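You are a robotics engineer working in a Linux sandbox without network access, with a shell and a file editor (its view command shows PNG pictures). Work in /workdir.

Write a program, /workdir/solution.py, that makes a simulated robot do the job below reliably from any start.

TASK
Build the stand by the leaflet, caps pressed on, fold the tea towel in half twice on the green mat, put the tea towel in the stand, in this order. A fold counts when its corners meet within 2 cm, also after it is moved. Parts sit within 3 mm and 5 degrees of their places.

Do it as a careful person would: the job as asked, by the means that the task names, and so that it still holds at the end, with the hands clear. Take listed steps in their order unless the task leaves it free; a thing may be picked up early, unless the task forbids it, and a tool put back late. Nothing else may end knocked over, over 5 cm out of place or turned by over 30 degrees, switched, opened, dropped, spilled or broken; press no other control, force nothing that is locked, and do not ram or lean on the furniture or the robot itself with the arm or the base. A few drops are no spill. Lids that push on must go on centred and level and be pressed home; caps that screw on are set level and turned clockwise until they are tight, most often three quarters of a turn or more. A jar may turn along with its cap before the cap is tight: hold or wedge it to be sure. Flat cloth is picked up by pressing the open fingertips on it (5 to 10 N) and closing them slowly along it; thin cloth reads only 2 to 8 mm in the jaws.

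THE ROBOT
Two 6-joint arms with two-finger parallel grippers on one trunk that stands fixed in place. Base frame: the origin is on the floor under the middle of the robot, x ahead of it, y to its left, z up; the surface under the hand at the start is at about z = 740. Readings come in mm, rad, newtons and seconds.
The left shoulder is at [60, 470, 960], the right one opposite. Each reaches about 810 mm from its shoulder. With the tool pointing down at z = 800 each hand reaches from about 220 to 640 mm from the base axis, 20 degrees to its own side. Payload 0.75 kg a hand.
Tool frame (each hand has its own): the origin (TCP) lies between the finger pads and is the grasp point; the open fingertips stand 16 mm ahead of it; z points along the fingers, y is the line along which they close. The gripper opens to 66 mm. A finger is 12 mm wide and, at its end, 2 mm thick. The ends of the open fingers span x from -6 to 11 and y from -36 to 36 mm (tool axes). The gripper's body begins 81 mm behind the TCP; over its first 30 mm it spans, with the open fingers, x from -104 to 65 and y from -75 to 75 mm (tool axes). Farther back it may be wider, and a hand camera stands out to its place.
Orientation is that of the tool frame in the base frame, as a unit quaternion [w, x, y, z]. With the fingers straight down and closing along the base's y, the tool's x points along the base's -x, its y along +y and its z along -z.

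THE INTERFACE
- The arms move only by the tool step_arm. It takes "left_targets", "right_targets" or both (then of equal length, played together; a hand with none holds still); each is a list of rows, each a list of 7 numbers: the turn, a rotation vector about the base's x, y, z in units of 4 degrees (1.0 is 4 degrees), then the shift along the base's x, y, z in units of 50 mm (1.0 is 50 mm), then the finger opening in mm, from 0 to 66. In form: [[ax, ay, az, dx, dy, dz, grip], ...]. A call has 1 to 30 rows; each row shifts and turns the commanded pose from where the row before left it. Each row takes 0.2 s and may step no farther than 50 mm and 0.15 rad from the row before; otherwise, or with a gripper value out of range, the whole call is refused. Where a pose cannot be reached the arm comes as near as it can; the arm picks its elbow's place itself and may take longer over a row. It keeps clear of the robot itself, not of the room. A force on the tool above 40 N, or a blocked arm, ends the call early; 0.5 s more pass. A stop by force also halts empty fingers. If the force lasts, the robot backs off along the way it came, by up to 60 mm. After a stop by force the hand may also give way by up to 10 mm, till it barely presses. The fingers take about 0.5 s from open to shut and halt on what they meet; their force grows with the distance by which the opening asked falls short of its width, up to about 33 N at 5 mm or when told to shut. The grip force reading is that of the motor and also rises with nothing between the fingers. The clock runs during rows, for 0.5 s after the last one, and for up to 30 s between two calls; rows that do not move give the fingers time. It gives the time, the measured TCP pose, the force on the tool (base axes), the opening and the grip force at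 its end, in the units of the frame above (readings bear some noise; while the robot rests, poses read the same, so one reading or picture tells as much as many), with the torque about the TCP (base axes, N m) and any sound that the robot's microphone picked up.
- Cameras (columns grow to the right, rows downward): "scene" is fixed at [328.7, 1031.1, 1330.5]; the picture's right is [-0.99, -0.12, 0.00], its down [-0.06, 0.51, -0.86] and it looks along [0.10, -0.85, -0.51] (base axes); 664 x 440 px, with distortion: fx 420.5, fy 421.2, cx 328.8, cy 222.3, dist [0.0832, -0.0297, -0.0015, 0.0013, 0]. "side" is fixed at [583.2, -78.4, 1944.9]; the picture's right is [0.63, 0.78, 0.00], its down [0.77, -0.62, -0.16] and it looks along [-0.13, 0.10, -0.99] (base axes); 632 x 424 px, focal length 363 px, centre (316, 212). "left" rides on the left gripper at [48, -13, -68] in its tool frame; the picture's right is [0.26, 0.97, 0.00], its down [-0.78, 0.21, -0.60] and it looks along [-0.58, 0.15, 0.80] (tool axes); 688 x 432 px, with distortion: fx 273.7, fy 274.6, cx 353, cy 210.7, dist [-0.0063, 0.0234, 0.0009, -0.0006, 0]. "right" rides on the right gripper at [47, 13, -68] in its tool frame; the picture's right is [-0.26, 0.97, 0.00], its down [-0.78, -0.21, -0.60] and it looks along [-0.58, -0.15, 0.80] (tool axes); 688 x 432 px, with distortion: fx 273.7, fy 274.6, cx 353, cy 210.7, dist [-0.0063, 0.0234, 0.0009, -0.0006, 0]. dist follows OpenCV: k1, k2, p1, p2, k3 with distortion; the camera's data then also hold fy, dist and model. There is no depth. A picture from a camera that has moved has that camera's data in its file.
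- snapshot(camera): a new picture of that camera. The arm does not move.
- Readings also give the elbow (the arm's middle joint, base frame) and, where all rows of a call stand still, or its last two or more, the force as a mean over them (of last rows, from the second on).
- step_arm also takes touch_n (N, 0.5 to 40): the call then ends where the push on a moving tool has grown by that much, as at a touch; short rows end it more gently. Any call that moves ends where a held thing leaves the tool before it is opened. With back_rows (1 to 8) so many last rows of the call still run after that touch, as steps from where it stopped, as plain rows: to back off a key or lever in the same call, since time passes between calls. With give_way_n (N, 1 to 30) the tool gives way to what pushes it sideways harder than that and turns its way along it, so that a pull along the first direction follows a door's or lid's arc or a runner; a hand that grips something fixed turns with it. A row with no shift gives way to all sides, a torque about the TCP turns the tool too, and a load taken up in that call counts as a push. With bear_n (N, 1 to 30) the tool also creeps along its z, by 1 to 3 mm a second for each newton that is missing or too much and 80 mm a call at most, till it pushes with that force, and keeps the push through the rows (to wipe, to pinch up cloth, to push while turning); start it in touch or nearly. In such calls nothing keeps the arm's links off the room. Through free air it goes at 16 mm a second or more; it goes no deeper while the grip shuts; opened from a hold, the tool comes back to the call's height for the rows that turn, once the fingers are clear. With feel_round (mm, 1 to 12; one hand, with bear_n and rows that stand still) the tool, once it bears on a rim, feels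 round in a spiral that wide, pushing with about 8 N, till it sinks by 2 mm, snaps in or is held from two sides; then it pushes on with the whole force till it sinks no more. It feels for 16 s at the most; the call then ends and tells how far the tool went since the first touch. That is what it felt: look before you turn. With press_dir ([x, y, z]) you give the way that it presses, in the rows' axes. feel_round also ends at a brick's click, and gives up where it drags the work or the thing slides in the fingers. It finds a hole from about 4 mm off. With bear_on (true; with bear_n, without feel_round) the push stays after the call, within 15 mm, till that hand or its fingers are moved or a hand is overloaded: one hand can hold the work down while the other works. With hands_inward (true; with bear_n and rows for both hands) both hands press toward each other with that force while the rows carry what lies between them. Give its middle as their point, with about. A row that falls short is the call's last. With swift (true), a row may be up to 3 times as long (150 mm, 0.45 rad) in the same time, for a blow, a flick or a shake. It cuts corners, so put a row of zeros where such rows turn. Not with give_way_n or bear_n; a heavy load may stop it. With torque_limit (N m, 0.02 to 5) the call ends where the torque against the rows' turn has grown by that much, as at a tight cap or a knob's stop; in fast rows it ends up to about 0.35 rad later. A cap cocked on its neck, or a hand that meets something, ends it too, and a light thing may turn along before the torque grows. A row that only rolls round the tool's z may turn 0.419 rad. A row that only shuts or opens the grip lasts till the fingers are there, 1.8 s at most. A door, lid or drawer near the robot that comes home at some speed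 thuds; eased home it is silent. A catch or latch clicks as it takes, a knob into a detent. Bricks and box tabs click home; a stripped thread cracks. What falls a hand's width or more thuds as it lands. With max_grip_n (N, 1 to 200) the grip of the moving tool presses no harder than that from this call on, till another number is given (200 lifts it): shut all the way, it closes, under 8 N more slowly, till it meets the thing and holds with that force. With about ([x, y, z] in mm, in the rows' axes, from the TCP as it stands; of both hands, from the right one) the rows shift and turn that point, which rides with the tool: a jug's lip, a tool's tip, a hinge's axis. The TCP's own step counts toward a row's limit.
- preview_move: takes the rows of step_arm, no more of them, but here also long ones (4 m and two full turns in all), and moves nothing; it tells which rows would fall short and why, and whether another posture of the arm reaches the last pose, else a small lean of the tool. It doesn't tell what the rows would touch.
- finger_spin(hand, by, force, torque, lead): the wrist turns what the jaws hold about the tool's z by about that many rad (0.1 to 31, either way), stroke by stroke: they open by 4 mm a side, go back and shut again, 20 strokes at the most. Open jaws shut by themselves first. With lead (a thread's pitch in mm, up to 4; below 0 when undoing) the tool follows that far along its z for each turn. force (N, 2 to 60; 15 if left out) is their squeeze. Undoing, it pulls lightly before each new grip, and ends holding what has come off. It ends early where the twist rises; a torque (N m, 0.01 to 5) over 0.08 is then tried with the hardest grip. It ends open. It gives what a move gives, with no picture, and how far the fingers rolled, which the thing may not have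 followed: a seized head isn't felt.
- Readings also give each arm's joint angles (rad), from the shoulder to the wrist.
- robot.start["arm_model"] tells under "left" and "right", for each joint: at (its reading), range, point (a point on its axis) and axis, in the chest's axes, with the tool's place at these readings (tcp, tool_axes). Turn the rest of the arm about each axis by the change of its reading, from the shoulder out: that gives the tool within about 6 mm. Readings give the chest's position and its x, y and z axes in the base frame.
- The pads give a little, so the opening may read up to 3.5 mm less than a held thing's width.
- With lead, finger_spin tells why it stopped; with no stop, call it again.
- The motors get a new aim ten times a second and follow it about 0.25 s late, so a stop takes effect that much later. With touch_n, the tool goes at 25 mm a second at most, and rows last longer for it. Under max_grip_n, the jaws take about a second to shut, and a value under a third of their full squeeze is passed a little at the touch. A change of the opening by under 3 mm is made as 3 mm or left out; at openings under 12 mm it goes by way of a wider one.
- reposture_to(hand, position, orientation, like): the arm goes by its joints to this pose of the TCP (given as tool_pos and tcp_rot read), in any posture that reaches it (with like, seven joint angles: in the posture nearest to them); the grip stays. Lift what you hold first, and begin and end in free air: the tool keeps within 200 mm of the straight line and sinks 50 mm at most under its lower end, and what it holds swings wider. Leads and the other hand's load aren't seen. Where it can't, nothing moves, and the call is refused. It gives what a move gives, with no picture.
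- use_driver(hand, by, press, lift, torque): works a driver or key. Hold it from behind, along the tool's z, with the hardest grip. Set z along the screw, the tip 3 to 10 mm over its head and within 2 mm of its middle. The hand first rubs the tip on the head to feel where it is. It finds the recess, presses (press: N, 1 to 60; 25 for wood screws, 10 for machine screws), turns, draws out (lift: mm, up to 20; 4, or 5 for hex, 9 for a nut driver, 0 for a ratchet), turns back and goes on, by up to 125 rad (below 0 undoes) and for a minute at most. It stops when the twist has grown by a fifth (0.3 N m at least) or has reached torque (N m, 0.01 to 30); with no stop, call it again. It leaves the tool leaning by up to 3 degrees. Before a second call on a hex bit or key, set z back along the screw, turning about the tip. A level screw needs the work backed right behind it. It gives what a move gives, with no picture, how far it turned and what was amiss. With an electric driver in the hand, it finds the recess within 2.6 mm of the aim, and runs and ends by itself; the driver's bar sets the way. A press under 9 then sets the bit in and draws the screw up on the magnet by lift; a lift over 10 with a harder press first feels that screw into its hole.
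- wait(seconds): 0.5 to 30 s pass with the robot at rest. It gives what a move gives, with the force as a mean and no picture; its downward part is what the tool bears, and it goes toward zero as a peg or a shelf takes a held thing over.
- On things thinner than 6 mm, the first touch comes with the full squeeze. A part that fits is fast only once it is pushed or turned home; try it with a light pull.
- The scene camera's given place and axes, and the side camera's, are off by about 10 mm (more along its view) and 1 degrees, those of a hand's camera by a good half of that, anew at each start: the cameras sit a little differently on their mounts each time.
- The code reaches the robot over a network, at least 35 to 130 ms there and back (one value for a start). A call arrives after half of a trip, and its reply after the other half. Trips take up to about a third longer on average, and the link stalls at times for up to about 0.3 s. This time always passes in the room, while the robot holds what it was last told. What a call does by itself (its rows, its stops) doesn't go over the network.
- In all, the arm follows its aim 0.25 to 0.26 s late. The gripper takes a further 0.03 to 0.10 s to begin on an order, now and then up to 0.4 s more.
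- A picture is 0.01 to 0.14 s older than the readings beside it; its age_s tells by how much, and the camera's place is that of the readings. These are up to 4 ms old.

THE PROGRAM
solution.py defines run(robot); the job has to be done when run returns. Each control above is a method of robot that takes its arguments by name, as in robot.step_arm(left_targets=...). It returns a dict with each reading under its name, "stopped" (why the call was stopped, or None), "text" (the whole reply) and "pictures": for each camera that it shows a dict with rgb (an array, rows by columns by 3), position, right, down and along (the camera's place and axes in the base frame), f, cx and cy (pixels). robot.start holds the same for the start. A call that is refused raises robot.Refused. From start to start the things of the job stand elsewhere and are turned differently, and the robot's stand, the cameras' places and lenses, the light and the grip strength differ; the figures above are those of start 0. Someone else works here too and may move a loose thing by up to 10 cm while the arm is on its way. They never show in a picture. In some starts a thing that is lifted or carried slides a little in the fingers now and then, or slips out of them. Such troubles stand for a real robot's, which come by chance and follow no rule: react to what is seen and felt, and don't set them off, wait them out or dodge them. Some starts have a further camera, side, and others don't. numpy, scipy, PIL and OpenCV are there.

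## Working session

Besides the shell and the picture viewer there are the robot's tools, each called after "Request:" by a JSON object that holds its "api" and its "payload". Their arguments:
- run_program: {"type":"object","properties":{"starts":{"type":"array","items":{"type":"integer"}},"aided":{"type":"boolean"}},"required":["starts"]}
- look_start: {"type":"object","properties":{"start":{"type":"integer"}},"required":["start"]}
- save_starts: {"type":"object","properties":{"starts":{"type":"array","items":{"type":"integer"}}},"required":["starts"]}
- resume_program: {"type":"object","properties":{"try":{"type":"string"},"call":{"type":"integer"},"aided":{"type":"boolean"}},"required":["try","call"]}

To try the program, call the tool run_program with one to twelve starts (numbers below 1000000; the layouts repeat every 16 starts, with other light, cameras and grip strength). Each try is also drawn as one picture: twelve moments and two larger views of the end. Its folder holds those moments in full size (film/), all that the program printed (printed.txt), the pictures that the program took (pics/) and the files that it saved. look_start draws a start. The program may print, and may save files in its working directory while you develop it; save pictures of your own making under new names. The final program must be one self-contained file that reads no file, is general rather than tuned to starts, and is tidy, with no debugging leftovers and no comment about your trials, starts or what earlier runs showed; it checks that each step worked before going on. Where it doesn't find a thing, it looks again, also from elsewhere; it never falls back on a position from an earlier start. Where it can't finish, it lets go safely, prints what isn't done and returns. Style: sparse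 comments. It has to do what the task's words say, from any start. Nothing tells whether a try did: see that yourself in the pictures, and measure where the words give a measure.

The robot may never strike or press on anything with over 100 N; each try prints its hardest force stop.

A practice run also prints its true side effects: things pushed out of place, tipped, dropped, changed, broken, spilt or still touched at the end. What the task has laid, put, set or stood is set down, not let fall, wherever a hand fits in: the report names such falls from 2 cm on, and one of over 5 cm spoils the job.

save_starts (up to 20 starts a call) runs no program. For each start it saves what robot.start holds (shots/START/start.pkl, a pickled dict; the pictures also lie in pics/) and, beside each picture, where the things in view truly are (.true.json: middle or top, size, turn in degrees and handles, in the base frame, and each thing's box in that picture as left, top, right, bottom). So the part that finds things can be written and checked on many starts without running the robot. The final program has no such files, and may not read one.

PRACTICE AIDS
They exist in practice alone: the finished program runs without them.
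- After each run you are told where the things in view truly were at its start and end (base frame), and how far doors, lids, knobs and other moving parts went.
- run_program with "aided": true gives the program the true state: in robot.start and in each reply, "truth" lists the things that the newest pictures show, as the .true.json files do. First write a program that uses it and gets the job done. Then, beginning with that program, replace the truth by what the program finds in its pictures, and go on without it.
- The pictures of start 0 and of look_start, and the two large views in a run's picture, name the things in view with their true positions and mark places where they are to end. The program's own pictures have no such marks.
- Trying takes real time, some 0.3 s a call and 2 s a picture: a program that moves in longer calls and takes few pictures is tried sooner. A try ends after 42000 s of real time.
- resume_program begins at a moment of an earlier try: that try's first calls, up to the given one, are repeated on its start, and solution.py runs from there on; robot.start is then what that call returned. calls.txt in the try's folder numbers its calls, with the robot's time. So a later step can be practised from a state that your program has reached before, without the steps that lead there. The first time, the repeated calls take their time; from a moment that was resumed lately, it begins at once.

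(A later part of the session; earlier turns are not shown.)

```bash
cd /workdir && cat src/g_build.py
```

```text
# ---------------------------------------------------------------- building the stand

MIDDLE = np.array([430.0, 0.0, CLOTH])
ACROSS = rz(np.pi / 2)
LEAFLET = [(LONG, frame([0, -DOWEL_Y, 0])), (LONG, frame([0, DOWEL_Y, 0])),
           (SHORT, frame([DOWEL_X, 0, 11], ACROSS)), (SHORT, frame([-DOWEL_X, 0, 11], ACROSS)),
           (LONG, frame([0, -DOWEL_Y, 22])), (LONG, frame([0, DOWEL_Y, 22])),
           (SHORT, frame([DOWEL_X, 0, 33], ACROSS)), (SHORT, frame([-DOWEL_X, 0, 33], ACROSS)),
           (BOARD, frame([DOWEL_X, 0, 44], ACROSS))]
CAP_SEATS = np.array([[-DOWEL_X, y, SLATS_TOP + CAP_HEIGHT / 2] for y in (-DOWEL_Y, DOWEL_Y)])
CARRY = {'left': TABLE + 50, 'right': BASE + WOOD_TOP + 22}
LEFT_VIEWS = ((300, 420, 5), (410, 330, 5), (520, 430, 5), (640, 350, 12), (750, 400, 25))
RIGHT_VIEWS = ((330, -430, 5), (500, -380, 5))
LEFT_SIDE, RIGHT_SIDE, BOTH_SIDES = ((200, 60), (900, 780)), ((180, -780), (820, -100)), ((180, -780), (900, 780))
PECKS = np.array([[0, 0, 0], [0, 0, 0], [0, 2, 0], [0, -2, 0], [-2, 0, 0], [2, 0, 0]])


def spine(bar, pose):
    return apply(pose, np.linspace(*bar.holes, 40)[2:-2])


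def side_lean(arm, pose):
    """How far the hand has to lean across a slat at pose to reach it."""
    grip = leaned(arm, tool_pose(pose[:3, 3] + TIP * UP, bearing(pose[:, 0])), pose[:3, 3], margin=0.03)
    return np.arcsin(abs(grip[2, 1]))


class Builder(Hands):
    """Puts the stand together. The left hand passes the parts to the right one by laying them on the mat."""

    def __init__(self, robot):
        super().__init__(robot)
        self.mat = self.swap = self.stand = self.board = None
        self.slats, self.caps, self.built, self.capped = [], [], [], []
        self.troubled, self.misses = False, 0
        self.trials = []  #dev

    def prepare(self):
        shots = []
        for arm in self.arms:
            self.resync(arm, tool_pose(arm.shoulder + [260, 0, 40], 0))
        for arm in self.arms:
            for pose in calibration_poses(arm, MIDDLE):
                self.move(arm, pose)
                shots.append(self.shoot(arm, 'cal'))
            self.rest(arm)
        if calibrate(self.arms, shots, MIDDLE) > 1:
            raise Trouble('the hand cameras could not be calibrated')
        self.mat = find_mat(shots)
        self.swap = np.array([self.mat[0, 3] - 154, 0.3 * self.mat[1, 3], TABLE])

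    def survey(self, arm, views):
        return [self.look(arm, np.array([x, y, TRAY]), 0, 370, 10, tilt, 'survey') for x, y, tilt in views]

    def survey_parts(self):
        """Finds the loose slats and caps; after a trouble they may lie anywhere."""
        shots, region = self.survey(self.left, LEFT_VIEWS), BOTH_SIDES if self.troubled else LEFT_SIDE
        for arm, views in zip(self.arms, ((), RIGHT_VIEWS)) if self.troubled else ():
            shots += self.survey(arm, [(x, arm.side * 130, 8) for x in (600, 450, 300)] + list(views))
            self.rest(arm)
        fitted = [apply(spot, points) for bar, spot in self.built for points in bar.shape.corners]
        shots = [shot.without(fitted + [seat + points for seat in CAP_SEATS for points in CAP], self.stand) for shot in shots]
        self.slats, self.caps = find_slats(shots, *region), find_caps(shots, *region)
        say('SLATS', *['%s(%d,%d,%d)%.2f' % (bar.name[0], *pose[:3, 3], merit) for bar, pose, merit in self.slats], np.array(self.caps).ravel())  #dev

    def nearer_arm(self, spot):
        return self.left if spot[1] > -20 else self.right

    def survey_stand(self):
        shots = self.survey(self.right, RIGHT_VIEWS)
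        pose, reds = find_stand(shots, self.mat, SLAT_HEIGHT * (len(self.built) // 2), *RIGHT_SIDE)
        if reds < 0.3:
            raise Trouble('the base of the stand was not found')
        self.stand = pose
        return shots

    def stand_shape(self):
        corners = [apply(spot, block) for bar, spot in self.built for block in bar.shape.blocks]
        return stand_shape([(pair.min(0), pair.max(0)) for pair in corners] + [(seat - 11, seat + 11) for seat in self.capped])

    def measure_stand(self, bar=None, held=None):
        """Brings the stand's pose up to date from two close views."""
        for _ in range(2):
            ahead = bearing(self.stand[:, 0])
            shots = [self.look(self.right, apply(self.stand, spot), ahead + turn, 270, 12, tilt, 'stand')
                     for spot, turn, tilt in (([-100, 60, 0], -0.2, 16), ([100, -60, 0], 1.5, 18))]
            if bar:
                shots = [shot.without(bar.shape.corners, shot.tool @ held) for shot in shots]
            shape = self.stand_shape()
            pose = search(shape, self.stand, shots, np.array([6, 6, 0, 0, 0, 2]))
            pose, support = fit(shape, pose, shots, np.array([3, 3, 1, 0.1, 0.1, 1]))
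            say('STAND', pose[:3, 3], float(deg(bearing(pose[:, 0]))), support, 'moved', (inverse(self.stand) @ pose)[:3, 3], deg(turn_of(inverse(self.stand) @ pose)))  #dev
            keep('stand', self.calls, pose, len(self.built))  #dev
            if support > 0.6:
                self.stand = pose
                return shots
            self.survey_stand()
        raise Trouble('the stand was not found')

    def check_stand(self, bar, held):
        """One more look at the stand, with the hand turned as it is for a long slat."""
        shot = self.look(self.right, apply(self.stand, [-100, 60, 0]), bearing(self.stand[:, 0]) - 0.2, 230, 12, 16, 'check')
        shot = shot.without(bar.shape.corners, shot.tool @ held)
        pose, support = fit(self.stand_shape(), self.stand, [shot], np.array([1, 1, 0.1, 0.05, 0.05, 0.3]))
        say('   check', support, (inverse(self.stand) @ pose)[:3, 3])  #dev
        if support < 0.5 or norm((pose - self.stand)[:2, 3]) > 2:
            self.measure_stand(bar, held)
        elif bar is LONG:
            self.stand = pose

    def measure(self, arm, bar, guess):
        """The pose of the bar that lies nearest to guess."""
        for _ in range(3):
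            centre, shots = apply(guess, [0, 0, SLAT_HEIGHT]), []
            for distance, tilt in ((190, 9), (250, 20)):
                shots.append(self.look(arm, centre, handy(arm, centre, bearing(guess[:, 1])), distance, tilt=tilt, tag='bar'))
                if bar is BOARD:
                    found = [find_board(shots[-1], guess)]
                else:
                    found = [slat[1:] for slat in find_slats(shots, centre[:2] - 220, centre[:2] + 220) if slat[0] is bar]
                found = [option for option in found if norm(option[0][:2, 3] - centre[:2]) < 130]
                pose, merit = min(found or [(guess, 0)], key=lambda option: norm(option[0][:2, 3] - centre[:2]))
                say('BAR', bar.name, pose[:3, 3], float(deg(bearing(pose[:, 0]))), float(merit), len(found))  #dev
                if merit > (0.55 if bar is BOARD else 0.7):
                    break
            if merit < 0.45:
                break
            if norm(pose[:2, 3] - centre[:2]) < 20:
                return pose
            guess = pose
        raise Trouble(f'a {bar.name} is not where it was')

    def take(self, arm, bar, pose):
        """Grips a bar in its middle; returns its pose in the hand."""
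        tips = apply(pose, [0, 0, SIGN_TOP - 22 if bar is BOARD else 3.5])
        grip = tool_pose(tips + TIP * UP, handy(arm, tips, bearing(pose[:, 0])))
        grip = leaned(arm, grip, tips, margin=0.03)
        grip = raised(grip, 6 * np.abs(grip[2, :2]).sum())
        width = self.grasp(arm, grip, 22 if bar is BOARD else 32)
        say('TAKE', arm.name, bar.name, width, (inverse(arm.pose) @ pose)[:3, 3], deg(np.arcsin(grip[2, :2])))  #dev
        if abs(width - (7 if bar is BOARD else 17)) > 2.5:
            self.let_go(arm)
            raise Trouble(f'the {arm.name} hand missed a {bar.name}')
        return squared(inverse(arm.pose) @ pose)

    def put(self, arm, held, pose, height, *by_way_of):
        """Sets the held thing down at pose, carrying it at the given height."""
        tool = pose @ inverse(held)
        self.travel(arm, *by_way_of, raised(tool, height - pose[2, 3]), raised(tool, 20), height=height + (tool - pose)[2, 3])
        self.lower(arm, tool)
        self.let_go(arm)

    def lay_on_swap(self, arm, held):
        pose = frame(self.swap, rz(np.sign(held[0, 0]) * arm.side * np.pi / 2))
        clear_of_leaflet = shifted(arm.goal, [min(self.mat[0, 3] + 20 - arm.goal[0, 3], 0), 0, CARRY[arm.name] + held[2, 3] - arm.goal[2, 3]])
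        self.put(arm, held, pose, CARRY[arm.name], *[clear_of_leaflet] * (arm is self.left))
        return pose

    def park_board(self):
        """Takes the price board out between the dowels to a bare spot of the table."""
        arm, shots = self.right, self.survey_stand()
        pose = self.measure(arm, BOARD, self.stand @ frame(axes=ACROSS) if self.board is None else self.board)
        footprint = [[x, y, 0] for x in range(-120, 121, 10) for y in (-20, 0, 20)]
        spots = [raised(self.stand @ frame([x, y, 0]), TABLE - BASE) for x, y in ((0, -190), (40, -190), (80, -190), (0, -170))]
        spot = max(spots, key=lambda spot: min(share_of(WOOD, apply(spot, footprint), shots), 0.95))
        held = self.take(arm, BOARD, pose)
        spot = spot if held[0, 0] < 0 else spot @ HALF_TURN
        between = np.abs(apply(inverse(self.stand) @ pose, BOARD.holes)[:, 0]).max() < 70
        height = BASE + 12 if between else CARRY[arm.name]
        gate = at_height(spots[0][:3, 3], height + held[2, 3])
        try:
            self.put(arm, held, spot, height, *(frame(gate, tool[:3, :3]) for tool in (arm.goal, spot @ inverse(held))))
        finally:
            level = BASE if apply(inverse(self.stand), arm.goal[:3, 3])[1] > -113 else TABLE
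            self.board = frame(at_height(arm.goal[:3, 3], level), rz(bearing((arm.goal @ held)[:, 0])))
        self.measure_stand()

    def bring_near(self, arm, bar, pose):
        """Rakes a slat toward the robot with the shut fingers until it can be gripped, as far as the table is bare."""
        centre, heading = pose[:3, 3], arm.natural_heading(pose[:3, 3])
        ahead = toward(heading + wrap(bearing(pose[:, 1]) - heading, np.pi))
        shot, by = self.look(arm, centre - 125 * ahead, heading, 260, 4, 4, 'lane'), -20 * ahead
        while norm(by) < 120 and side_lean(arm, shifted(pose, by)) > rad(11):
            lane = apply(shifted(pose, by - 20 * ahead - SLAT_HEIGHT * UP), np.linspace(*bar.holes * [1.1, 1, 1], 40))
            if share_of(WOOD, lane, [shot]) < 0.93:
                break
            by -= 5 * ahead
        points = [centre + 16 * ahead + 3 * UP + share * by for share in (0, 0.3, 0.6, 1)]
        hook = [tip_pose(point, heading, least_pitch(arm, point, heading, 0.08, 45)) for point in points]
        self.travel(arm, raised(hook[0], 45), raised(hook[0], 18), opening=0)
        self.settle(arm, within=2)
        self.move_together({arm: hook[:1]}, speed=30, push={arm: -2 * UP})
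        say('DRAG', centre, by, apply(arm.pose, TIP * UP) - apply(arm.goal, TIP * UP), arm.force); self.shoot(arm, 'rake')  #dev
        self.move_together({arm: hook[1:]}, speed=40, push={arm: -2 * UP})
        self.move(arm, raised(shifted(hook[-1], 6 * ahead), 50), speed=100)
        self.jaws(arm, OPEN)
        return shifted(pose, by)

    def pass_slat(self, bar):
        """Lays a slat of that kind where the right hand takes it: a stray one first, else the nearest."""
        if not any(slat[0] is bar for slat in self.slats):
            self.survey_parts()
        ranks = {k: (merit < 0.75, pose[1, 3] > 130, norm(pose[:2, 3] - self.left.shoulder[:2]))
                 for k, (kind, pose, merit) in enumerate(self.slats) if kind is bar}
        if not ranks:
            raise Trouble(f'no {bar.name} was found')
        pose = self.slats.pop(min(ranks, key=ranks.get))[1]
        if norm(pose[:2, 3] - self.swap[:2]) < 30:
            return pose
        arm = self.nearer_arm(pose[:3, 3])
        pose = self.measure(arm, bar, pose)
        for _ in range(3):
            if side_lean(arm, pose) < rad(17):
                break
            pose = self.measure(arm, bar, self.bring_near(arm, bar, pose))
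        pose = self.lay_on_swap(arm, self.take(arm, bar, pose))
        self.rest(arm)
        return pose

    def take_to_mount(self, bar, guess):
        """The right hand takes a bar; returns its exact pose in the hand and a picture of it there."""
        arm = self.right
        pose = self.measure(arm, bar, guess)
        if pose[:3, 0] @ guess[:3, 0] < 0:
            pose = pose @ HALF_TURN
        held = self.take(arm, bar, pose)
        shot = self.shoot(arm, 'ref')
        pose, support = fit(bar.shape, shot.tool @ held, [shot], np.array([0.01, 1, 0.1, 0.1, 0.1, 0.5]))
        held = inverse(shot.tool) @ pose
        say('HELD', held[:3, 3], float(deg(wrap(bearing(held[:, 0]), np.pi))), deg(held[2, :2]), support)  #dev
        if support < 0.3 and bar is not BOARD:
            raise Trouble(f'a {bar.name} does not lie in the hand as it should')
        return held, shot

    def wiggle(self, arm, held, depth, bias):
        """Sinks by depth while the ends of the held bar wander, so that each hole passes over its dowel."""
        start, rows = arm.goal, []
        for k in range(1, 41):
            wrist = frame(-HAND * UP, spin(held[:3, 1] * rad(0.65) * np.sin(np.pi * k / 10))) @ frame(HAND * UP)
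            swing = held @ frame(axes=rz(rad(1.3) * np.sin(np.pi * k / 4))) @ inverse(held)
            rows.append(arm.reading_for(raised(start, -depth * k / 40) @ wrist @ swing) + bias)
        arm.goal = raised(start, -depth)
        return self.send({arm: rows})

    def mount(self, bar, spot, held, before):
        """Threads the held bar on its dowels, the taller one first, and lowers it; False if it is still in the hand."""
        arm, ends = self.right, bar.holes * [1, 1, 0]
        tool = self.stand @ spot @ inverse(held)
        if bar is not BOARD and tool[:3, 0] @ toward(handy(arm, tool[:3, 3], heading_of(tool))) > 0:
            spot = spot @ HALF_TURN
        tops = np.where(apply(spot, ends)[:, 0] > 0, WOOD_TOP, RED_TOP)

        def pivot(tag):
            return pivot_in_hand(before, self.shoot(arm, tag), bar, held)

        def heights(angle):
            return apply(inverse(self.stand) @ arm.pose @ pivoted(held, angle), ends)[:, 2]

        self.check_stand(bar, held)
        place = self.stand @ shifted(spot, PECKS[self.misses % len(PECKS)])
        aim = raised(place, tops.max() - spot[2, 3]) @ inverse(held)
        self.travel(arm, raised(aim, 20), height=aim[2, 3] + 20)
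        bias, (angle, slid) = self.home_in(arm, raised(aim, 6), within=0.55), pivot('hover')
        seat = raised(arm.goal, (place @ inverse(held) - arm.goal)[2, 3])
        at = (apply(inverse(self.stand) @ arm.pose @ held, ends) - apply(spot, ends))[:, :2].ravel()  #dev
        if slid:
            say('SLID')  #dev
            self.move(arm, raised(aim, 30))
            return False
        for top in np.unique(tops)[::-1]:
            stopped = self.wiggle(arm, held, heights(angle)[tops == top].max() - top + 6, bias)
            if not stopped and heights(angle).min() > top - 4.5 and bar is not LONG:
                self.press(arm, [6, 10], aim[2, 3] - 4)
            angle, _ = pivot('engaged')
            say('PECK', bar.name, self.misses, heights(angle) - tops, float(deg(angle)), at, (apply(inverse(self.stand) @ arm.pose @ held, ends) - apply(spot, ends))[:, :2].ravel(), arm.force)  #dev
            if stopped or heights(angle)[tops == top].max() > top - 2:
                self.misses += 1
                self.move(arm, raised(arm.goal, aim[2, 3] + 35 - arm.goal[2, 3]), speed=60)
                if arm.force[2] > -5.5 or abs(pivot('lifted')[0]) < rad(6):
                    return False
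                self.move(arm, raised(aim, -6), speed=60)
                break
        else:
            self.sink(arm, [raised(seat, -2)], bias, 3.0)
            if heights(angle).mean() > spot[2, 3] + 2:
                self.press(arm, [6, 10], seat[2, 3] + 1)
        say('SEAT', heights(0) - spot[2, 3], arm.force, (inverse(self.stand @ spot) @ arm.pose @ held)[:3, 3])  #dev
        seated = heights(0).mean() < spot[2, 3] + 4
        if bar is BOARD and not seated:
            self.misses += 1
            self.move(arm, raised(arm.goal, aim[2, 3] + 35 - arm.goal[2, 3]), speed=60)
            return False
        self.let_go(arm)
        if not seated:
            raise Trouble(f'a {bar.name} sticks on its dowels')
        return True

    def add(self, count):
        """Puts on the part that the leaflet has after so many others."""
        bar, spot = LEAFLET[count]
        if len(self.built) == count:
            self.misses = 0
            guess = self.board if bar is BOARD else self.pass_slat(bar)
            for _ in range(10):
                held, before = self.take_to_mount(bar, guess)
                if self.mount(bar, spot, held, before):
                    break
                if bar is BOARD:
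                    self.put(self.right, held, self.right.taken @ held, CARRY['right'])
                else:
                    guess = self.lay_on_swap(self.right, held)
                self.measure_stand()
            else:
                raise Trouble(f'a {bar.name} does not go on its dowels')
            self.built.append((bar, spot))
        shots = self.measure_stand()
        share = share_of(bar.colour, spine(bar, self.stand @ spot), shots)
        _, support = fit(bar.shape, self.stand @ spot, shots, np.array([1, 1, 1, 0.1, 0.1, 0.3]))
        say('BUILT', len(self.built), float(share), float(support), 'call', self.calls)  #dev
        if support + 0.3 * share < 0.58:
            self.built.pop()
            raise Trouble(f'a {bar.name} is not in its place')

    def measure_cap(self, arm, spot, least=0.8):
        """The pose of the cap near spot, and how well it fits."""
        for _ in range(3):
            heading = arm.natural_heading(spot)
            shots = [self.look(arm, spot, heading, 160, 14, 12, 'cap')]
            found = find_caps(shots, spot[:2] - 130, spot[:2] + 130)
            if not found:
                break
            aimed, spot = spot, min(found, key=lambda cap: norm(cap - spot))
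            if norm(aimed - spot) < 25:
                shots.append(self.look(arm, spot, heading - arm.side * 0.5, 190, 14, 38, 'cap'))
                pose, overlap = cap_pose(shots, spot)
                say('CAP', pose[:3, 3], pose[:3, 2], overlap)  #dev
                if overlap > least:
                    return pose, overlap
        raise Trouble('a cap is not where it was')

    def take_cap(self, arm, pose, grip):
        width = self.grasp(arm, grip, 38)
        say('TAKE cap', width, (inverse(arm.pose) @ pose)[:3, 3], deg(np.arcsin(grip[2, :2])))  #dev
        if not 19 < width < 25:
            self.let_go(arm)
            raise Trouble(f'the {arm.name} hand missed a cap')
        held = inverse(arm.pose) @ pose
        held[1, 3] = 0
        return held

    def take_upright_cap(self, arm, pose):
        tips = pose[:3, 3] - 4.5 * UP
        grip = leaned(arm, tool_pose(tips + TIP * UP, arm.natural_heading(tips)), pose[:3, 3] + 3 * UP, margin=0.01)
        return self.take_cap(arm, frame(pose[:3, 3], rz(heading_of(grip))), grip)

    def put_cap(self, arm, held, tool):
        """Sets the held cap down at the place of tool, with the hand turned that way; it rights itself from a small tilt."""
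        axes, heading = (tool @ held)[:3, :3], arm.natural_heading(arm.goal[:3, 3])
        place = frame(tool[:3, 3] - (np.concatenate(CAP) @ axes[2]).min() * UP, axes)
        nearer = arm.shoulder + min(norm((arm.goal[:3, 3] - arm.shoulder)[:2]), 500) * toward(heading)
        self.put(arm, held, place, CARRY[arm.name] + 5, tool_pose(at_height(nearer, CARRY[arm.name] + 20), heading))
        return place[:3, 3]

    def turn_cap(self, arm, pose):
        """Takes a cap that is not upright with the hand leaning one way and sets it down leaning the other."""
        centre, head = pose[:3, 3], pose[:3, 2]
        heading = bearing(head) if head[2] > -0.9 else arm.natural_heading(centre)
        way = np.sign(toward(heading) @ toward(handy(arm, centre, heading)))
        grip = tool_pose(centre, handy(arm, centre, heading), -way * rad(33))
        held = self.take_cap(arm, pose, leaned(arm, shifted(grip, -9 * grip[:3, 2]), centre, margin=0.03))
        return self.put_cap(arm, held, tool_pose(self.swap + [0, arm.side * 100 * (way < 0), 0], -arm.side * np.pi / 2, way * rad(35)))

    def pass_cap(self):
        """Stands a cap where the right hand takes it."""
        if not self.caps:
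            self.survey_parts()
        if not self.caps:
            raise Trouble('no cap was found')
        self.caps.sort(key=lambda spot: norm(spot - self.swap))
        spot = self.caps.pop(0)
        arm = self.nearer_arm(spot)
        for _ in range(4):
            pose, _ = self.measure_cap(arm, spot)
            if pose[2, 2] > 0.9:
                break
            spot = self.turn_cap(arm, pose)
        else:
            raise Trouble('a cap does not stand upright')
        spot = pose[:3, 3]
        if norm((spot - self.swap)[:2]) > 35:
            held = self.take_upright_cap(arm, pose)
            spot = self.put_cap(arm, held, tool_pose(self.swap, arm.natural_heading(self.swap), min(np.arccos(-held[2, 2]), rad(22))))
        self.rest(arm)
        return spot

    def over_dowel(self, seat, held):
        """The tool's pose in which the held cap stands on top of that seat's dowel."""
        arm = self.right
        for again in (False, True):
            if again:
                self.measure_stand()
            top = apply(self.stand, at_height(seat, RED_TOP))
            heading = arm.natural_heading(top)
            shot = self.look(arm, top, heading, 125, 14, 10, 'stub')
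            stub, overlap = match(STUB, frame(top), [shot], [red_near(shot, top - 5 * UP, 12)], [2, 2, 0, 0])
            if overlap > 0.7:
                break
        cap = shot.tool @ held
        seen, covers = match(CAP, cap, [shot], [red_near(shot, cap[:3, 3], 15)], [1, 1, 0, 0])
        say('STUB', stub[:3, 3] - top, overlap, 'in hand', (inverse(cap) @ seen)[:3, 3], covers)  #dev
        if overlap < 0.7 or covers < 0.75 or norm((seen - cap)[:3, 3]) > 4:
            raise Trouble('a cap or its dowel is not where it was')
        return frame(stub[:3, 3] + CAP_HEIGHT / 2 * UP, rz(heading - arm.side * CAMERA_TURN)) @ inverse(seen) @ shot.tool

    def set_cap(self, seat):
        """Fetches a cap and feels it onto its dowel. It is only let go once it has sunk."""
        arm = self.right
        held = self.take_upright_cap(arm, self.measure_cap(arm, self.pass_cap())[0])
        for _ in range(3):
            aim = self.over_dowel(seat, held)
            aim = shifted(aim, self.trials.pop(0) if self.trials else np.zeros(3))  #dev
            self.move(arm, raised(aim, 22))
            bias = self.home_in(arm, raised(aim, 5), within=0.5)
            self.sink(arm, [raised(arm.goal, -4)], bias, 1.0)
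            say('   touch', (arm.pose - aim)[:3, 3], arm.force); t = self.clock  #dev
            felt = self.send({arm: [arm.aim] * 3}, bear_n=8, feel_round=4, press_dir=[0, 0, -1])
            say('CAPSUNK', self.clock - t, (arm.pose - aim)[:3, 3], arm.opening, felt)  #dev
            if arm.pose[2, 3] < aim[2, 3] - 3.5 or self.snaps > len(self.capped):
                self.let_go(arm)
                return
            self.move(arm, raised(arm.goal, 30), speed=60)
        raise Trouble('a cap does not go on its dowel')

    def cap_sits(self, seat):
        """Whether there is a cap on that seat's dowel. A cocked one is squeezed upright, across the way that it was held."""
        arm, place = self.right, apply(self.stand, seat)
        try:
            pose, overlap = self.measure_cap(arm, place, 0.6)
        except Trouble:
            return False
        say('CAPPED', pose[:3, 3] - place, overlap)  #dev
        if norm(pose[:3, 3] - place) > 18:
            return False
        if overlap < 0.8 and self.snaps == len(self.capped):
            self.grasp(arm, tool_pose(place + TIP * UP, arm.natural_heading(place) + np.pi / 2), 50)
            self.let_go(arm)
        return True

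    def add_cap(self, seat):
        """Each cap snaps once as it goes home."""
        arm = self.right
        if not (self.troubled and self.cap_sits(seat)):
            self.set_cap(seat)
            if not self.cap_sits(seat):
                raise Trouble('a cap did not stay on its dowel')
        if self.snaps == len(self.capped):
            head = apply(self.stand, seat + CAP_HEIGHT / 2 * UP)
            above = tool_pose(head + (TIP + 3) * UP, arm.natural_heading(head))
            self.travel(arm, raised(above, 40), raised(above, 14), opening=0)
            self.settle(arm, within=1.5, tries=3)
            self.follow({arm: [above]}, speed=30)
            self.press(arm, [5, 8, 12, 16, 20, 25, 30] if self.snaps == len(self.capped) else [], 0)
            say('PROUD', apply(inverse(self.stand) @ arm.pose, TIP * UP)[2] - SLATS_TOP - CAP_HEIGHT)  #dev
            self.move(arm, raised(arm.pose, 40), speed=60)
            self.jaws(arm, OPEN)
        if self.snaps == len(self.capped):
            raise Trouble('a cap is not home')
        self.capped.append(seat)
        self.measure_stand()
```

```bash
cd /workdir && cat src/h_towel.py src/i_run.py
```

```text
# ---------------------------------------------------------------- the towel

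P = dict(aside=12, ahead=18, roll=15, outside=6, taut=7, scoop2=64, hem2=57, reach=275, low=9, across2=8, roll2=0,  #dev
         lanes=((0, -100, 10), (-20, -85, 7), (20, -85, 7)), force2=10, twist=12, bite=21, rub={2: 2.0, 4: 3.5}, stop=4, switch=28, ups=(6, 9, 11), aim2=1,  #dev
         lay=((120, 238, 35, 0), (65, 208, 30, 0), (0, 183, 22, 0), (-75, 158, 12, 0), (-141, 140, 5, 0)), release=(1, 3, 0),  #dev
         stops=((-15, 110, 90, 0), (-30, 20, 90, 0.18), (-30, -68, 85, 0.5), (18, -92, 66, 0.8), (62, -86, 48, 1), (78, -72, 36, 1)))  #dev
PINCH = 48.0
STAND_BOX = [list(itertools.product(np.linspace(-146, 146, 9), (-116, 116), (-12, 0)))]
BUILT_BOX = [list(itertools.product(np.linspace(-146, 146, 9), (-116, 116), (-12, WOOD_TOP)))]
HALF_WIDTH = 68.0


def over(arm, point, heading, pitch=0.0, roll=0.0):
    """The fingertips at point, the hand leaning as far as its reach asks for."""
    point = np.asarray(point, float)
    pose = frame(point, spin(toward(heading) * roll)) @ tip_pose(np.zeros(3), heading, pitch)
    return leaned(arm, pose, point, 0.12)


def tips(arm):
    return apply(arm.pose, TIP * UP)


class Folder(Builder):
    """Folds the towel and lays it in the stand."""

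    def cloth(self, shots):
        box = BUILT_BOX if self.built else STAND_BOX
        return ClothView([shot.without(box, self.stand) for shot in shots], self.mat)

    def look_over_mat(self):
        shots = []
        for arm in self.arms:
            spots = [np.array([x, self.mat[1, 3] + arm.side * 160, CLOTH]) for x in (310, 460, 600)]
            shots += [self.look(arm, spot, 0, 340, 12, 8, 'towel') for spot in spots]
            self.rest(arm)
        return self.cloth(shots)

    def lane(self):
        """The y at which the open towel lies on the mat, clear of the stand."""
        return max(self.mat[1, 3] + np.clip(-self.mat[1, 3], -15, 15), apply(self.stand, STAND_BOX[0])[:, 1].max() + 225)

    def square_towel(self, ahead):
        """Slides the open towel until it lies square, so far ahead of the mat's middle; returns its pose."""
        for attempt in range(3):
            towel, share = self.look_over_mat().whole(TOWEL)
            home = frame([self.mat[0, 3] + ahead, self.lane(), CLOTH])
            say('TOWEL', towel[:3, 3], float(deg(bearing(towel[:, 0]))), float(share), 'home', home[:3, 3]); peek(self, 'towel')  #dev
            if share < 0.4:
                raise Trouble('the towel does not lie open')
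            spots = {arm: np.array([np.clip((home - towel)[0, 3], -60, 45), arm.side * 145, 0]) for arm in self.arms}
            if attempt == 2 or max(norm(apply(home, spot) - apply(towel, spot)) for spot in spots.values()) < 16:
                return towel
            self.slide([towel, shifted(towel, max(22 - self.gap_to_base(towel), 0) * self.stand[:3, 1]), home], spots)

    def gap_to_base(self, towel):
        return apply(inverse(self.stand) @ towel, [[x, -TOWEL[1], 0] for x in (-TOWEL[0], TOWEL[0])])[:, 1].min() - 113

    def hold_down(self, arm, pose, force):
        self.travel(arm, raised(pose, 70), raised(pose, 21), height=CLOTH + 80)
        self.move(arm, pose, speed=30)
        self.move_together({arm: [pose] * 3}, speed=0, push={arm: -force * UP})

    def clear_base(self):
        """Parks the price board. A towel that reaches onto the base may cling to it, and is held down meanwhile."""
        self.survey_stand()
        towel = self.free_towel()
        if self.gap_to_base(towel) < 5:
            spot = apply(towel, [10, 60, 0])
            self.hold_down(self.left, over(self.left, spot, self.left.natural_heading(spot), rad(10)), 12)
        self.park_board()
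        peek(self, 'parked')  #dev
        self.move(self.left, raised(self.left.pose, 15), speed=60)
        self.free_hands()

    def free_towel(self):
        """Frees the far corners; returns the towel's pose."""
        for _ in range(3):
            view = self.look_over_mat()
            towel, _ = view.whole(TOWEL)
            peek(self, 'towel')  #dev
            if not any(self.free_corner(arm, view, towel) for arm in self.arms):
                return towel
        raise Trouble('a corner of the towel is caught')

    def free_corner(self, arm, view, towel):
        """Pulls the far corner on the arm's side out from under the leaflet or the tray; returns whether it had to."""
        corner = towel @ frame([TOWEL[0], arm.side * TOWEL[1], 0])
        beyond, beside = view.covered(corner, arm.side)
        say('   covered', arm.side, beyond, beside)  #dev
        if beside < 22:
            return False
        if beyond > beside:
            self.pry(arm, corner @ frame([-30, -arm.side * 20, 0]))
        x, way = (-60, [-40, 0, 0]) if beyond > beside else (70, [0, -arm.side * 75, 0])
        self.slide([towel, towel, towel @ frame(way)], {hand: np.array([x, hand.side * 160, 0]) for hand in self.arms}, 6)
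        return True

    def pry(self, arm, spot):
        """Spreads the fingers: one draws the cloth at spot back along its x, the other keeps what is beyond from following."""
        point, out, widths = spot[:3, 3], spot[:3, 0], np.linspace(12, OPEN, 15)
        upright = tip_pose(np.zeros(3), handy(arm, point, bearing(spot[:, 1])))
        pose = leaned(arm, frame(point, spin(-rad(12) * spot[:3, 1])) @ upright, point, 0.2)
        apart, push = pose[:3, 1] * np.sign(pose[:3, 1] @ out), {arm: -6 * UP}
        poses = [shifted(pose, width / 2 * apart - max(width - 34, 0) * out) for width in widths]
        self.travel(arm, shifted(poses[0], -100 * pose[:3, 2]), raised(poses[0], 14), opening=widths[0])
        self.settle(arm, within=2)
        self.move(arm, poses[0], speed=30)
        self.move_together({arm: poses[:1] * 2}, speed=0, push=push)
        say('PRY', tips(arm) - apply(arm.goal, TIP * UP), float(deg(np.arccos(-pose[2, 2])))); self.shoot(arm, 'pry')  #dev
        self.move_together({arm: poses[1:]}, speed=0, grips={arm: OPEN}, push=push)
        say('PRY', tips(arm) - apply(arm.goal, TIP * UP)); self.shoot(arm, 'pry')  #dev
        self.move(arm, shifted(arm.pose, -20 * pose[:3, 2]), shifted(poses[-1], -100 * pose[:3, 2]), speed=80)
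        self.rest(arm)

    def pinch_corner(self, arm, towel):
        """Pinches up the far corner on the arm's side; returns the hand's pitch and how far the corner is ahead of it."""
        guess = towel @ frame([TOWEL[0], arm.side * TOWEL[1], 0])
        for distance, reach in ((210, 40), (280, 70)):
            shot = self.look(arm, apply(guess, [-25, -arm.side * 25, 0]), 0, distance, 13, 12, 'corner')
            corner, share = self.cloth([shot]).corner(guess, arm.side, (50, 50), reach)
            say('CORNER', arm.name, corner[:3, 3], float(deg(bearing(corner[:, 0]))), float(share))  #dev
            if share > 0.6:
                break
        if share < 0.4:
            raise Trouble('a corner of the towel is not where it was')
        heading, inward = bearing(corner[:, 0]), -arm.side * corner[:3, 1]
        end = apply(corner, [-P['ahead'], 0, 0]) + (P['aside'] + PINCH) * inward
        pitch, ahead = least_pitch(arm, end - 8 * corner[:3, 0], heading), (corner[:3, 3] - end) @ towel[:3, 0]
        end -= 10 * pitch * corner[:3, 0]
        start = end - (PINCH / 2 - 1) * inward
        self.travel(arm, tip_pose(start + 70 * UP, heading, pitch), tip_pose(start + 9 * UP, heading, pitch), opening=PINCH)
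        self.settle(arm, within=2)
        self.move(arm, tip_pose(start - 6 * UP, heading, pitch), speed=30)
        self.move_together({arm: [tip_pose(end - 6 * UP, heading, pitch)]}, speed=12, pressing=True, grips={arm: 0})
        self.jaws(arm, 0, 2)
        say('PINCH', arm.name, float(deg(pitch)), arm.opening, arm.force, (arm.pose - arm.goal)[:3, 3])  #dev
        self.move(arm, tip_pose(end + 14 * UP, heading, pitch), speed=60)
        if arm.opening < 1:
            raise Trouble(f'the {arm.name} hand missed the towel')
        return pitch, ahead

    def fold_lengthwise(self):
        """Lifts the towel by its far corners, lays half of it toward the robot and the other half back over it."""
        towel = self.square_towel(-42)
        holds = {arm: self.pinch_corner(arm, towel) for arm in self.arms}
        span, length = norm((self.left.goal - self.right.goal)[:2, 3]), 2 * TOWEL[0] - P['ahead']
        edge = frame([np.clip(460, *self.mat[0, 3] + [-5, 25]), self.lane() - 10, CLOTH])

        def both(*stops):
            """Each stop: where the held edge is, from where it is to end, its height and the added pitch and roll."""
            return {arm: [over(arm, apply(edge, [x - ahead, arm.side * span / 2, height]), bearing(edge[:, 0]),
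                               min(pitch + rad(lean), rad(38)), arm.side * rad(roll)) for x, height, lean, roll in stops]
                    for arm, (pitch, ahead) in holds.items()}

        lift = both((135, length, 35, 0))
        self.move_together({arm: [shifted(arm.goal, [-40, 0, 120])] + lift[arm] for arm in self.arms}, speed=120)
        for _ in range(8):
            span += 8
            self.move_together(both((135, length, 35, 0)))
            reached = (tips(self.left) - tips(self.right))[1]
            if span - reached > 4:
                break
        span = reached
        say('span', span, self.left.opening, self.right.opening); peek(self, 'hang')  #dev
        self.move_together(both(*P['lay']), speed=80)
        edge = shifted(edge, [-8, 10, 0])
        stops = (-125, 105, 10, 0), (-90, 75, 25, 0), (-40, 44, 35, 0)
        corners, seen = apply(edge, [[0, TOWEL[1], 0], [0, -TOWEL[1], 0]]), [False, False]
        for look in range(4):
            self.move_together(both(*stops), speed=80)
            for k, arm in enumerate(self.arms):
                corner, share = self.cloth([self.shoot(arm, 'edge')]).corner(frame(corners[k], edge[:3, :3]), arm.side, (16, 30), 14 if seen[k] else 40, 6)
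                seen[k] |= share > 0.45
                corners[k] = corner[:3, 3] if share > 0.45 else corners[k] + (0 if seen[k] else 6) * edge[:3, 0]
            c = peek(self, 'edge'); say('FAR edge', corners[:, :2].ravel(), seen, *([] if c is None else ['lower', (corners - c[[0, 1]])[:, :2].ravel()]))  #dev
            edge = frame(corners.mean(0), rz(bearing(corners[0] - corners[1]) - np.pi / 2))
            if look and all(seen):
                break
            stops = (-10, 28, 28, 0),
        self.strip = edge @ frame([-HALF_WIDTH, 0, 0])
        edge = edge @ frame(P['release'])
        self.move_together(both((0, 24, 5, P['roll']), (1, 8, 0, P['roll'] / 2)), speed=60)
        self.move_together(both((1, -2, 0, 0)), speed=30)
        span += 64
        self.move_together(both((1, -2, 0, 0)), speed=20, pressing=True, grips=dict.fromkeys(self.arms, PINCH))
        say('released', edge[:2, 3], float(deg(bearing(edge[:, 0]))), *[(arm.pose - arm.goal)[:3, 3] for arm in self.arms])  #dev
        self.move_together({arm: [raised(arm.pose, 15), leaned(arm, raised(arm.goal, 130))] for arm in self.arms}, speed=80)
        peek(self, 'laid1')  #dev
        for arm in self.arms: self.look(arm, apply(edge, [-10, arm.side * 185, 0]), -0.3 * arm.side, 140, 14, 8, 'near1')  #dev
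        self.free_hands()

    def slide(self, stops, spots, force=4.0):
        """Presses the fingertips on spots of the towel, {arm: spot}, and takes it, taut, through three level poses."""
        start, between, end = stops

        def poses(height, stretch, *places):
            return {arm: [over(arm, apply(place, spot + [0, arm.side * stretch, height]), 0) for place in places]
                    for arm, spot in spots.items()}

        for arm in spots:
            self.travel(arm, *poses(45, 0, start)[arm], *poses(14, 0, start)[arm], opening=0)
        self.move_together(poses(2, 0, start), speed=30)
        self.move_together(poses(2, P['taut'], start, *[blend(between, end, share) for share in np.linspace(0, 1, 5)]),
                           speed=50, push=dict.fromkeys(spots, -force * UP))
        say('   slide', *[tips(arm) - apply(end, spot) for arm, spot in spots.items()], float(norm(tips(self.left) - tips(self.right))))  #dev
        for arm in spots:
            arm.goal = arm.pose
        self.move_together({arm: [raised(arm.pose, 15), leaned(arm, raised(arm.pose, 70))] for arm in spots}, speed=80)
        for arm in spots:
            arm.grip = OPEN
            self.rest(arm)

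    def measure_end(self, arm, guess, half=HALF_WIDTH):
        """The end of the folded towel near guess, with x pointing out of it, and half its width."""
        for _ in range(2):
            spot = apply(guess, [-15, 0, 0])
            view = self.cloth([self.look(arm, spot, arm.natural_heading(spot), 280, 14, 12, 'end')])
            found = [view.corner(guess @ frame([0, side * half, 0]), side, (45, 45), 45, 18) for side in (1, -1)]
            (first, second), share = (corner[:3, 3] for corner, _ in found), min(share for _, share in found)
            say('END', arm.name, first, second, float(norm(first - second)), float(deg(bearing(first - second))) - 90, float(share)); peek(self, 'end')  #dev
            if share > 0.5 and abs(norm(first - second) / 2 - half) < 12:
                return frame((first + second) / 2, rz(bearing(first - second) - np.pi / 2)), norm(first - second) / 2
            guess = frame((first + second) / 2, guess[:3, :3])
        raise Trouble('an end of the towel is not where it was')

    def scoop(self, arm, edge):
        """Gathers both layers at an edge, whose x points into the cloth; returns whether the jaws hold them.

        One finger pins them while the other pushes them up into a ridge; the jaws shut on that just off the mat.
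        """
        opening, half_shut = P['scoop2'], P['switch']
        inward, pin = edge[:3, 0], apply(edge, [opening - P['outside'], 0, 0])
        heading = handy(arm, pin, bearing(edge[:, 1]))
        pitch, push = max(least_pitch(arm, spot, heading) for spot in (pin, edge[:3, 3])), {arm: -P['force2'] * UP}
        poses = [frame(pin, spin(np.cross(inward, UP) * rad(3.2 - 2.4 * width / opening))) @ tip_pose(-width / 2 * inward, heading, pitch)
                 for width in np.linspace(opening, half_shut, 14)]
        self.travel(arm, raised(poses[0], 50), raised(poses[0], 14), opening=opening)
        self.settle(arm, within=2)
        self.move(arm, poses[0], speed=30)
        self.move_together({arm: poses[:1] * 3}, speed=0, push=push)
        say('PRESSED', tips(arm) - apply(arm.goal, TIP * UP), 'tilt', float(deg(arm.pose[2, 1]) * np.sign(arm.pose[:3, 1] @ inward)))  #dev
        self.move_together({arm: poses[1:]}, speed=0, grips={arm: half_shut}, push=push)
        for height in P['ups']:
            # The ridge's top can wedge at the upper end of the pads.
            self.move_together({arm: [tip_pose(pin - 9 * inward + height * UP, heading, pitch)] * 4}, speed=0, grips={arm: 18})
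            self.move_together({arm: [shifted(arm.goal, step * inward) for step in np.linspace(1.5, 9, 6)]}, speed=0, grips={arm: 0})
< truncated lines 250-257 >
...m: [raised(pose, 8) for pose in poses[::-1]]}, speed=0, grips={arm: opening})
        return False

    def fold_across(self):
        """The right hand lays the right end on the left one, which the left hand watches."""
        arm, hem = self.right, P['hem2']
        near, half = self.measure_end(arm, self.strip @ frame([0, -TOWEL[1], 0], rz(-np.pi / 2)))
        near = near @ HALF_TURN
        if not any(self.scoop(arm, near @ frame([deeper, -P['across2'], 0])) for deeper in (0, 5, 10)):
            raise Trouble('the right hand missed the towel')
        far = near @ frame([P['reach'], 0, 0])

        def path(*stops):
            """Each stop: where the held end is from the far one, its height and the hand's roll."""
            return [over(arm, apply(far, [x - hem, -P['aim2'], height]), bearing(far[:, 0]) - np.pi / 2, 0, rad(roll))
                    for x, height, roll in stops]

        self.move(arm, *path((-225, 60, 0), (-265, 110, 0), (-235, 120, 0), (-180, 140, 0), (-130, 120, 10)), speed=80)
        far, half = self.measure_end(self.left, far)
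        with contextlib.suppress(Trouble):
            end, short = self.measure_layers(self.left, far @ frame([0, -half, 0], rz(-np.pi / 2)))
            if short > 8:
                self.jog(self.left, end, short, P['rub'][2])
                self.measure_layers(self.left, end @ frame([18, 0, 0]))  #dev
                far, half = self.measure_end(self.left, far)
        say('FAR', apply(inverse(near), far[:3, 3]), float(deg(bearing(far[:, 0]) - bearing(near[:, 0]))), arm.opening)  #dev
        watch(self, self.left, apply(far, [-25, -10, 15]), bearing(-far[:, 0]) + 0.2, 250, 45)  #dev
        roll, low = P['roll2'], P['low']
        self.move(arm, *path((-60, 80, 0), (-25, 45, roll), (-6, 24, roll), (0, 14, roll)), speed=60)
        self.settle(arm, within=2, tries=3)
        peek(self, 'low')  #dev
        self.move(arm, *path((0, low, roll)), speed=30)
        rise = OPEN / 2 * abs(arm.goal[2, 1])
        self.move_together({arm: [raised(arm.goal, rise)]}, speed=4, grips={arm: OPEN})
        self.jaws(arm, OPEN, 2)
        peek(self, 'opened')  #dev
        self.move(arm, shifted(arm.pose, -15 * arm.pose[:3, 2]), leaned(arm, shifted(arm.goal, -70 * arm.goal[:3, 2])), speed=60)
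        peek(self, 'left')  #dev
        self.folded = far @ frame([-FOLDED[1], 0, 0], rz(-np.pi / 2))

    def smooth(self):
        """The right hand holds the fold down while the left one strokes the hem flat."""
        far = self.folded @ frame([0, FOLDED[1], 0], ACROSS)
        heading = bearing(far[:, 0])
        self.watcher = None  #dev
        pin = over(self.right, apply(far, [-162, 0, 5.7]), heading - np.pi / 2, 0, rad(30))
        self.right.grip = 8
        self.hold_down(self.right, pin, 8)
        for y, start, height in P['lanes']:
            poses = [tip_pose(apply(far, [x, y, z]), heading + np.pi, rad(35))
                     for x, z in ((-20, 60), (start, 55), (start, height + 4), (start + 15, height), (-8, height), (-8, 55))]
            self.move(self.left, *poses[:3])
            self.settle(self.left, within=2, tries=3)
            self.move(self.left, *poses[3:5], speed=40)
            say('STROKE', tips(self.left) - apply(self.left.goal, TIP * UP), tips(self.right) - apply(self.right.goal, TIP * UP))  #dev
            self.move(self.left, poses[5])
            peek(self, 'combed')  #dev
        self.move(self.left, shifted(self.left.goal, [0, 80, 60]))
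        self.move(self.right, raised(self.right.pose, 15), raised(pin, 66), speed=60)
        watch(self, self.left, apply(far, [-25, -10, 15]), bearing(-far[:, 0]) + 0.2, 250, 45); peek(self, 'done'); self.watcher = None  #dev
        self.rest(self.right)

    def match_corners(self):
        self.even_out(self.left)
        watch(self, self.left, apply(self.folded, [40, 85, 5]), -np.pi / 2 + 0.2, 180, 50); peek(self, 'jogged'); self.watcher = None  #dev
        self.rest(self.left)

    def measure_layers(self, arm, corner):
        """Where the layers end, next to their open corner, and how far the top one stops short of that."""
        shots = [self.look(arm, apply(corner, [-15, -10, 0]), bearing(corner[:, 0]), 190, 16, 4, 'open')]
        view = StandView(shots, self.mat, self.stand) if corner[2, 3] > BASE else self.cloth(shots)
        found, share = view.corner(corner, 1, (50, 30), 40)
        corner = frame(found[:3, 3], corner[:3, :3])
        end, short = view.shortfall(corner)
        say('OPEN', arm.name, corner[:2, 3], float(deg(bearing(corner[:, 0]))), float(share), end, 'short', float(short)); peek(self, 'jog')  #dev
        if share < 0.35 or short > 45:
            raise Trouble('the layers of the towel do not lie on each other')
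        return corner @ frame([-18, end, 0]), short

    def even_out(self, arm):
        """Brings the folded towel's top layer up to the end of those under it."""
        corner = self.folded @ frame([*FOLDED, 0])
        for attempt in range(5):
            end, short = self.measure_layers(arm, corner)
            if short < 4 + attempt:
                break
            self.jog(arm, end, short + 5, P['rub'][4])
            corner = end @ frame([18, 0, 0])

    def drag(self, arm, poses, force, speed, **options):
        """Slides the pressing hand along poses, and then on by as much as friction has held it back."""
        push = {arm: -force * UP}
        self.move_together({arm: poses}, speed, push=push, **options)
        for _ in range(2):
            short = at_height((poses[-1] - arm.pose)[:3, 3], 0)
            say('   drag', short)  #dev
            if 3 < norm(short) < 25:
                self.move_together({arm: [shifted(arm.goal, 0.8 * short)]}, 30, push=push, **options)

    def jog(self, arm, end, travel, thickness):
        """One finger stands beyond the end, along its y, as a stop, and the other rubs the top layer toward it."""
        stop, heading = apply(end, [0, P['stop'], -1]), bearing(end[:, 0])
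        widths = np.linspace(16 + travel, 16, 9)
        for pitch in rad(np.arange(0, 36, 2.5)):
            poses = [frame(stop, spin(-end[:3, 0] * thickness / (width + 2))) @ tip_pose(-width / 2 * end[:3, 1], heading, pitch)
                     for width in widths]
            if arm.margin(poses[0]) > 0.08:
                break
        self.travel(arm, raised(poses[0], 60), raised(poses[0], 20), opening=widths[0])
        self.settle(arm, within=1.5)
        self.move(arm, poses[0], speed=30)
        self.move_together({arm: poses[:1] * 3}, speed=0, push={arm: -8 * UP})
        self.drag(arm, poses[1:] + poses[-1:], 8, 0, grips={arm: widths[-1]})
        say('JOG', tips(arm) - apply(poses[-1], TIP * UP), float(deg(pitch)), arm.opening); self.shoot(arm, 'jog')  #dev
        arm.goal = arm.pose
        self.move_together({arm: [raised(arm.pose, 15), raised(arm.pose, 60)]}, speed=40, grips={arm: 30})

    def find_folded(self):
        """Brings the folded towel's pose up to date: x points to its open side and y to its open end."""
        shots = [self.look(self.right, self.folded[:3, 3] + [x, 0, 0], 0.3, 340, 12, 8, 'folded') for x in (-70, 70)]
        pose, share = self.cloth(shots).whole(FOLDED, bearing(self.folded[:, 0]))
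        say('FOLDED', pose[:3, 3], float(deg(bearing(pose[:, 0]))), float(share), 'moved', (inverse(self.folded) @ pose)[:2, 3])  #dev
        if share < 0.4:
            raise Trouble('the folded towel was not found')
        self.folded = pose

    def steer(self, arm, spot, end):
        """Presses the open fingertips on a spot of the folded towel and takes it to another level pose."""
        start = self.folded
        turn = wrap(bearing(end[:, 0]) - bearing(start[:, 0]))
        heading = arm.natural_heading(apply(start, spot)) - 0.2
        stops = [(apply(blend(start, end, share), spot), heading + 1.12 * share * turn) for share in np.linspace(0, 1, 5)]
        pitch = max(rad(10), *(least_pitch(arm, *stop) for stop in stops))
        poses = [tip_pose(*stop, pitch) for stop in stops]
        self.travel(arm, raised(poses[0], 70), raised(poses[0], 16), opening=OPEN)
        self.move(arm, poses[0], speed=30)
        self.move_together({arm: poses[:1] * 2}, speed=0, push={arm: -P['twist'] * UP})
        self.folded = end
        self.drag(arm, poses[1:], P['twist'], 60)
        arm.goal = arm.pose
        self.move(arm, raised(arm.pose, 15), leaned(arm, raised(arm.pose, 120)), speed=80)

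    def take_closed_corner(self, arm):
        """Sweeps the corner where both folds meet together from its two sides."""
        corner = self.folded @ frame([*-FOLDED, 0]) @ HALF_TURN
        shot = self.look(arm, apply(corner, [-25, -25, 0]), bearing(corner[:, 0]) + 0.8, 230, 13, 12, 'closed')
        corner, share = self.cloth([shot]).corner(corner, 1, (90, 70), 40, 18)
        say('CLOSED', corner[:3, 3], float(deg(bearing(-corner[:, 0]))), float(share), 'moved', apply(inverse(self.folded), corner[:3, 3])[:2] + FOLDED)  #dev
        if share < 0.35:
            raise Trouble('the closed corner of the towel is not where it was')
        corner = corner @ frame(axes=rz(np.pi / 4))
        pose, push = tip_pose(apply(corner, [-P['bite'], 0, 0]), bearing(corner[:, 0])), {arm: -8 * UP}
        self.travel(arm, raised(pose, 50), raised(pose, 18), opening=OPEN)
        self.settle(arm, within=1.5)
        self.move(arm, raised(pose, 2), speed=30)
        self.move_together({arm: [pose] * 3}, speed=0, push=push)
        self.move_together({arm: [pose] * 27}, speed=0, grips={arm: 0}, push=push)
        self.jaws(arm, 0, 2)
        say('SCOOP3', np.r_[arm.opening, arm.force, tips(arm) - apply(arm.goal, TIP * UP)]); peek(self, 'stow')  #dev
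        self.move(arm, raised(pose, 15), speed=60)
        if arm.opening < 1:
            raise Trouble(f'the {arm.name} hand missed the towel')
        self.move(arm, shifted(pose, 11 * corner[:3, 0] + 80 * UP), speed=60)

    def stow(self):
        """Draws the towel by its closed corner over the left wall and round into the far right corner of the stand."""
        self.measure_stand()
        arm, ahead = self.right, bearing(self.stand[:, 0])
        way = np.pi / 2 + 0.7 * max(ahead, 0)
        self.find_folded()
        self.steer(arm, [-20, -35, 4], frame(at_height(apply(self.stand, [-5, DOWEL_Y, 0]) + 190 * toward(way), CLOTH), rz(way - rad(55))))
        peek(self, 'steered')  #dev
        self.take_closed_corner(arm)
        first = heading_of(arm.goal)
        turn = wrap(ahead - np.pi / 4 - first)
        watch(self, self.left, apply(self.stand, [-10, 130, 20]), -1.2, 400, 45)  #dev
        self.move(arm, *[tip_pose(apply(self.stand, stop), first + share * turn, rad(5)) for *stop, share in P['stops']], speed=60)
        peek(self, 'stow')  #dev
        self.move_together({arm: [raised(arm.goal, 1)] * 8}, speed=0, grips={arm: 50})
        self.move(arm, raised(arm.goal, 110), speed=80)
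        peek(self, 'stowed'); self.watcher = None; self.rest(self.left)  #dev

    def find_stowed(self):
        """Brings the pose of the towel in the stand up to date; returns its corners there, the open one first."""
        ahead = bearing(self.stand[:, 0])
        shots = [self.look(self.right, self.stand[:3, 3], ahead + turn, 330, 16, 8, 'stowed') for turn in (1.3, -0.2)]
        self.folded, share = StandView(shots, self.mat, self.stand).whole(FOLDED, ahead + np.pi / 2)
        corners = apply(inverse(self.stand) @ self.folded, [[*FOLDED * signs, 0] for signs in itertools.product((1, -1), repeat=2)])
        say('INSIDE', (inverse(self.stand) @ self.folded)[:2, 3], float(deg(bearing(self.folded[:, 0]))), float(deg(bearing((inverse(self.stand) @ self.folded)[:, 0]))), float(share), corners[:, :2].ravel().round()); peek(self, 'tidy')  #dev
        if share < 0.3:
            raise Trouble('the towel does not lie in the stand')
        return corners[:, :2]

    def slide_within(self, x, y, turn):
        spot = np.clip(apply(inverse(self.stand) @ self.folded, [-15, -25, 4]), [-40, -28, 0], [40, 28, 9])
        self.steer(self.right, apply(inverse(self.folded) @ self.stand, spot), self.stand @ frame([x, y, 1], rz(rad(turn))))

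    def match_again(self):
        """The drag shifts the layers. The fingers need room beside the open corner to even them out."""
        x, y = self.find_stowed()[0]
        if x < -84 or y > 80:
            self.slide_within(12, -16, 82)
            self.find_stowed()
        self.even_out(self.right)
        peek(self, 'rejogged')  #dev

    def tidy(self):
        """Slides the towel in the stand until it is clear of the walls."""
        for attempt in range(4):
            if (np.abs(self.find_stowed()) < np.array([116, 85]) + 5 * attempt).all():
                self.rest(self.right)
                return
            self.slide_within(1, -2, 90)
        raise Trouble('the towel does not lie clear of the walls')


# ---------------------------------------------------------------- the whole job

class Job(Folder):
    def steps(self):
        steps = [('calibrating the hands', self.prepare), ('clearing the base', self.clear_base), ('making room', self.make_room)]
        steps += [(f'part {count + 1} of the stand', functools.partial(self.add, count)) for count in range(len(LEAFLET))]
        steps += [(f'cap {count + 1}', functools.partial(self.add_cap, seat)) for count, seat in enumerate(CAP_SEATS)]
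        return steps + [('the first fold', self.fold_lengthwise), ('the second fold', self.fold_across),
                        ('smoothing the hem', self.smooth), ('matching the corners', self.match_corners),
                        ('putting the towel in the stand', self.stow), ('matching the corners again', self.match_again),
                        ('laying the towel flat', self.tidy)]

    def make_room(self):
        self.square_towel(22)
        self.free_hands()

    def attempt(self, step):
        """Runs a step; returns what went wrong, if anything did."""
        try:
            step()
        except (Trouble, self.robot.Refused) as trouble:
            say('TROUBLE', self.calls, trouble, '|', *[f.name for f in traceback.extract_tb(trouble.__traceback__)[1:]]); peek(self, 'trouble')  #dev
            return trouble
        return None

    def work(self, steps):
        for done, (name, step) in enumerate(steps):
            for self.troubled in (False, True, True, True):
                trouble = self.attempt(step)
                if trouble is None:
                    break
                self.slats, self.caps = [], []
                self.attempt(self.free_hands)
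            else:
                print(f'Stopped at {name}: {trouble}. Not done: {", ".join(name for name, _ in steps[done:])}.')
                return
            checkpoint(self, name)  #dev


def run(robot):
    job = Job(robot)
    job.work(job.steps())
```

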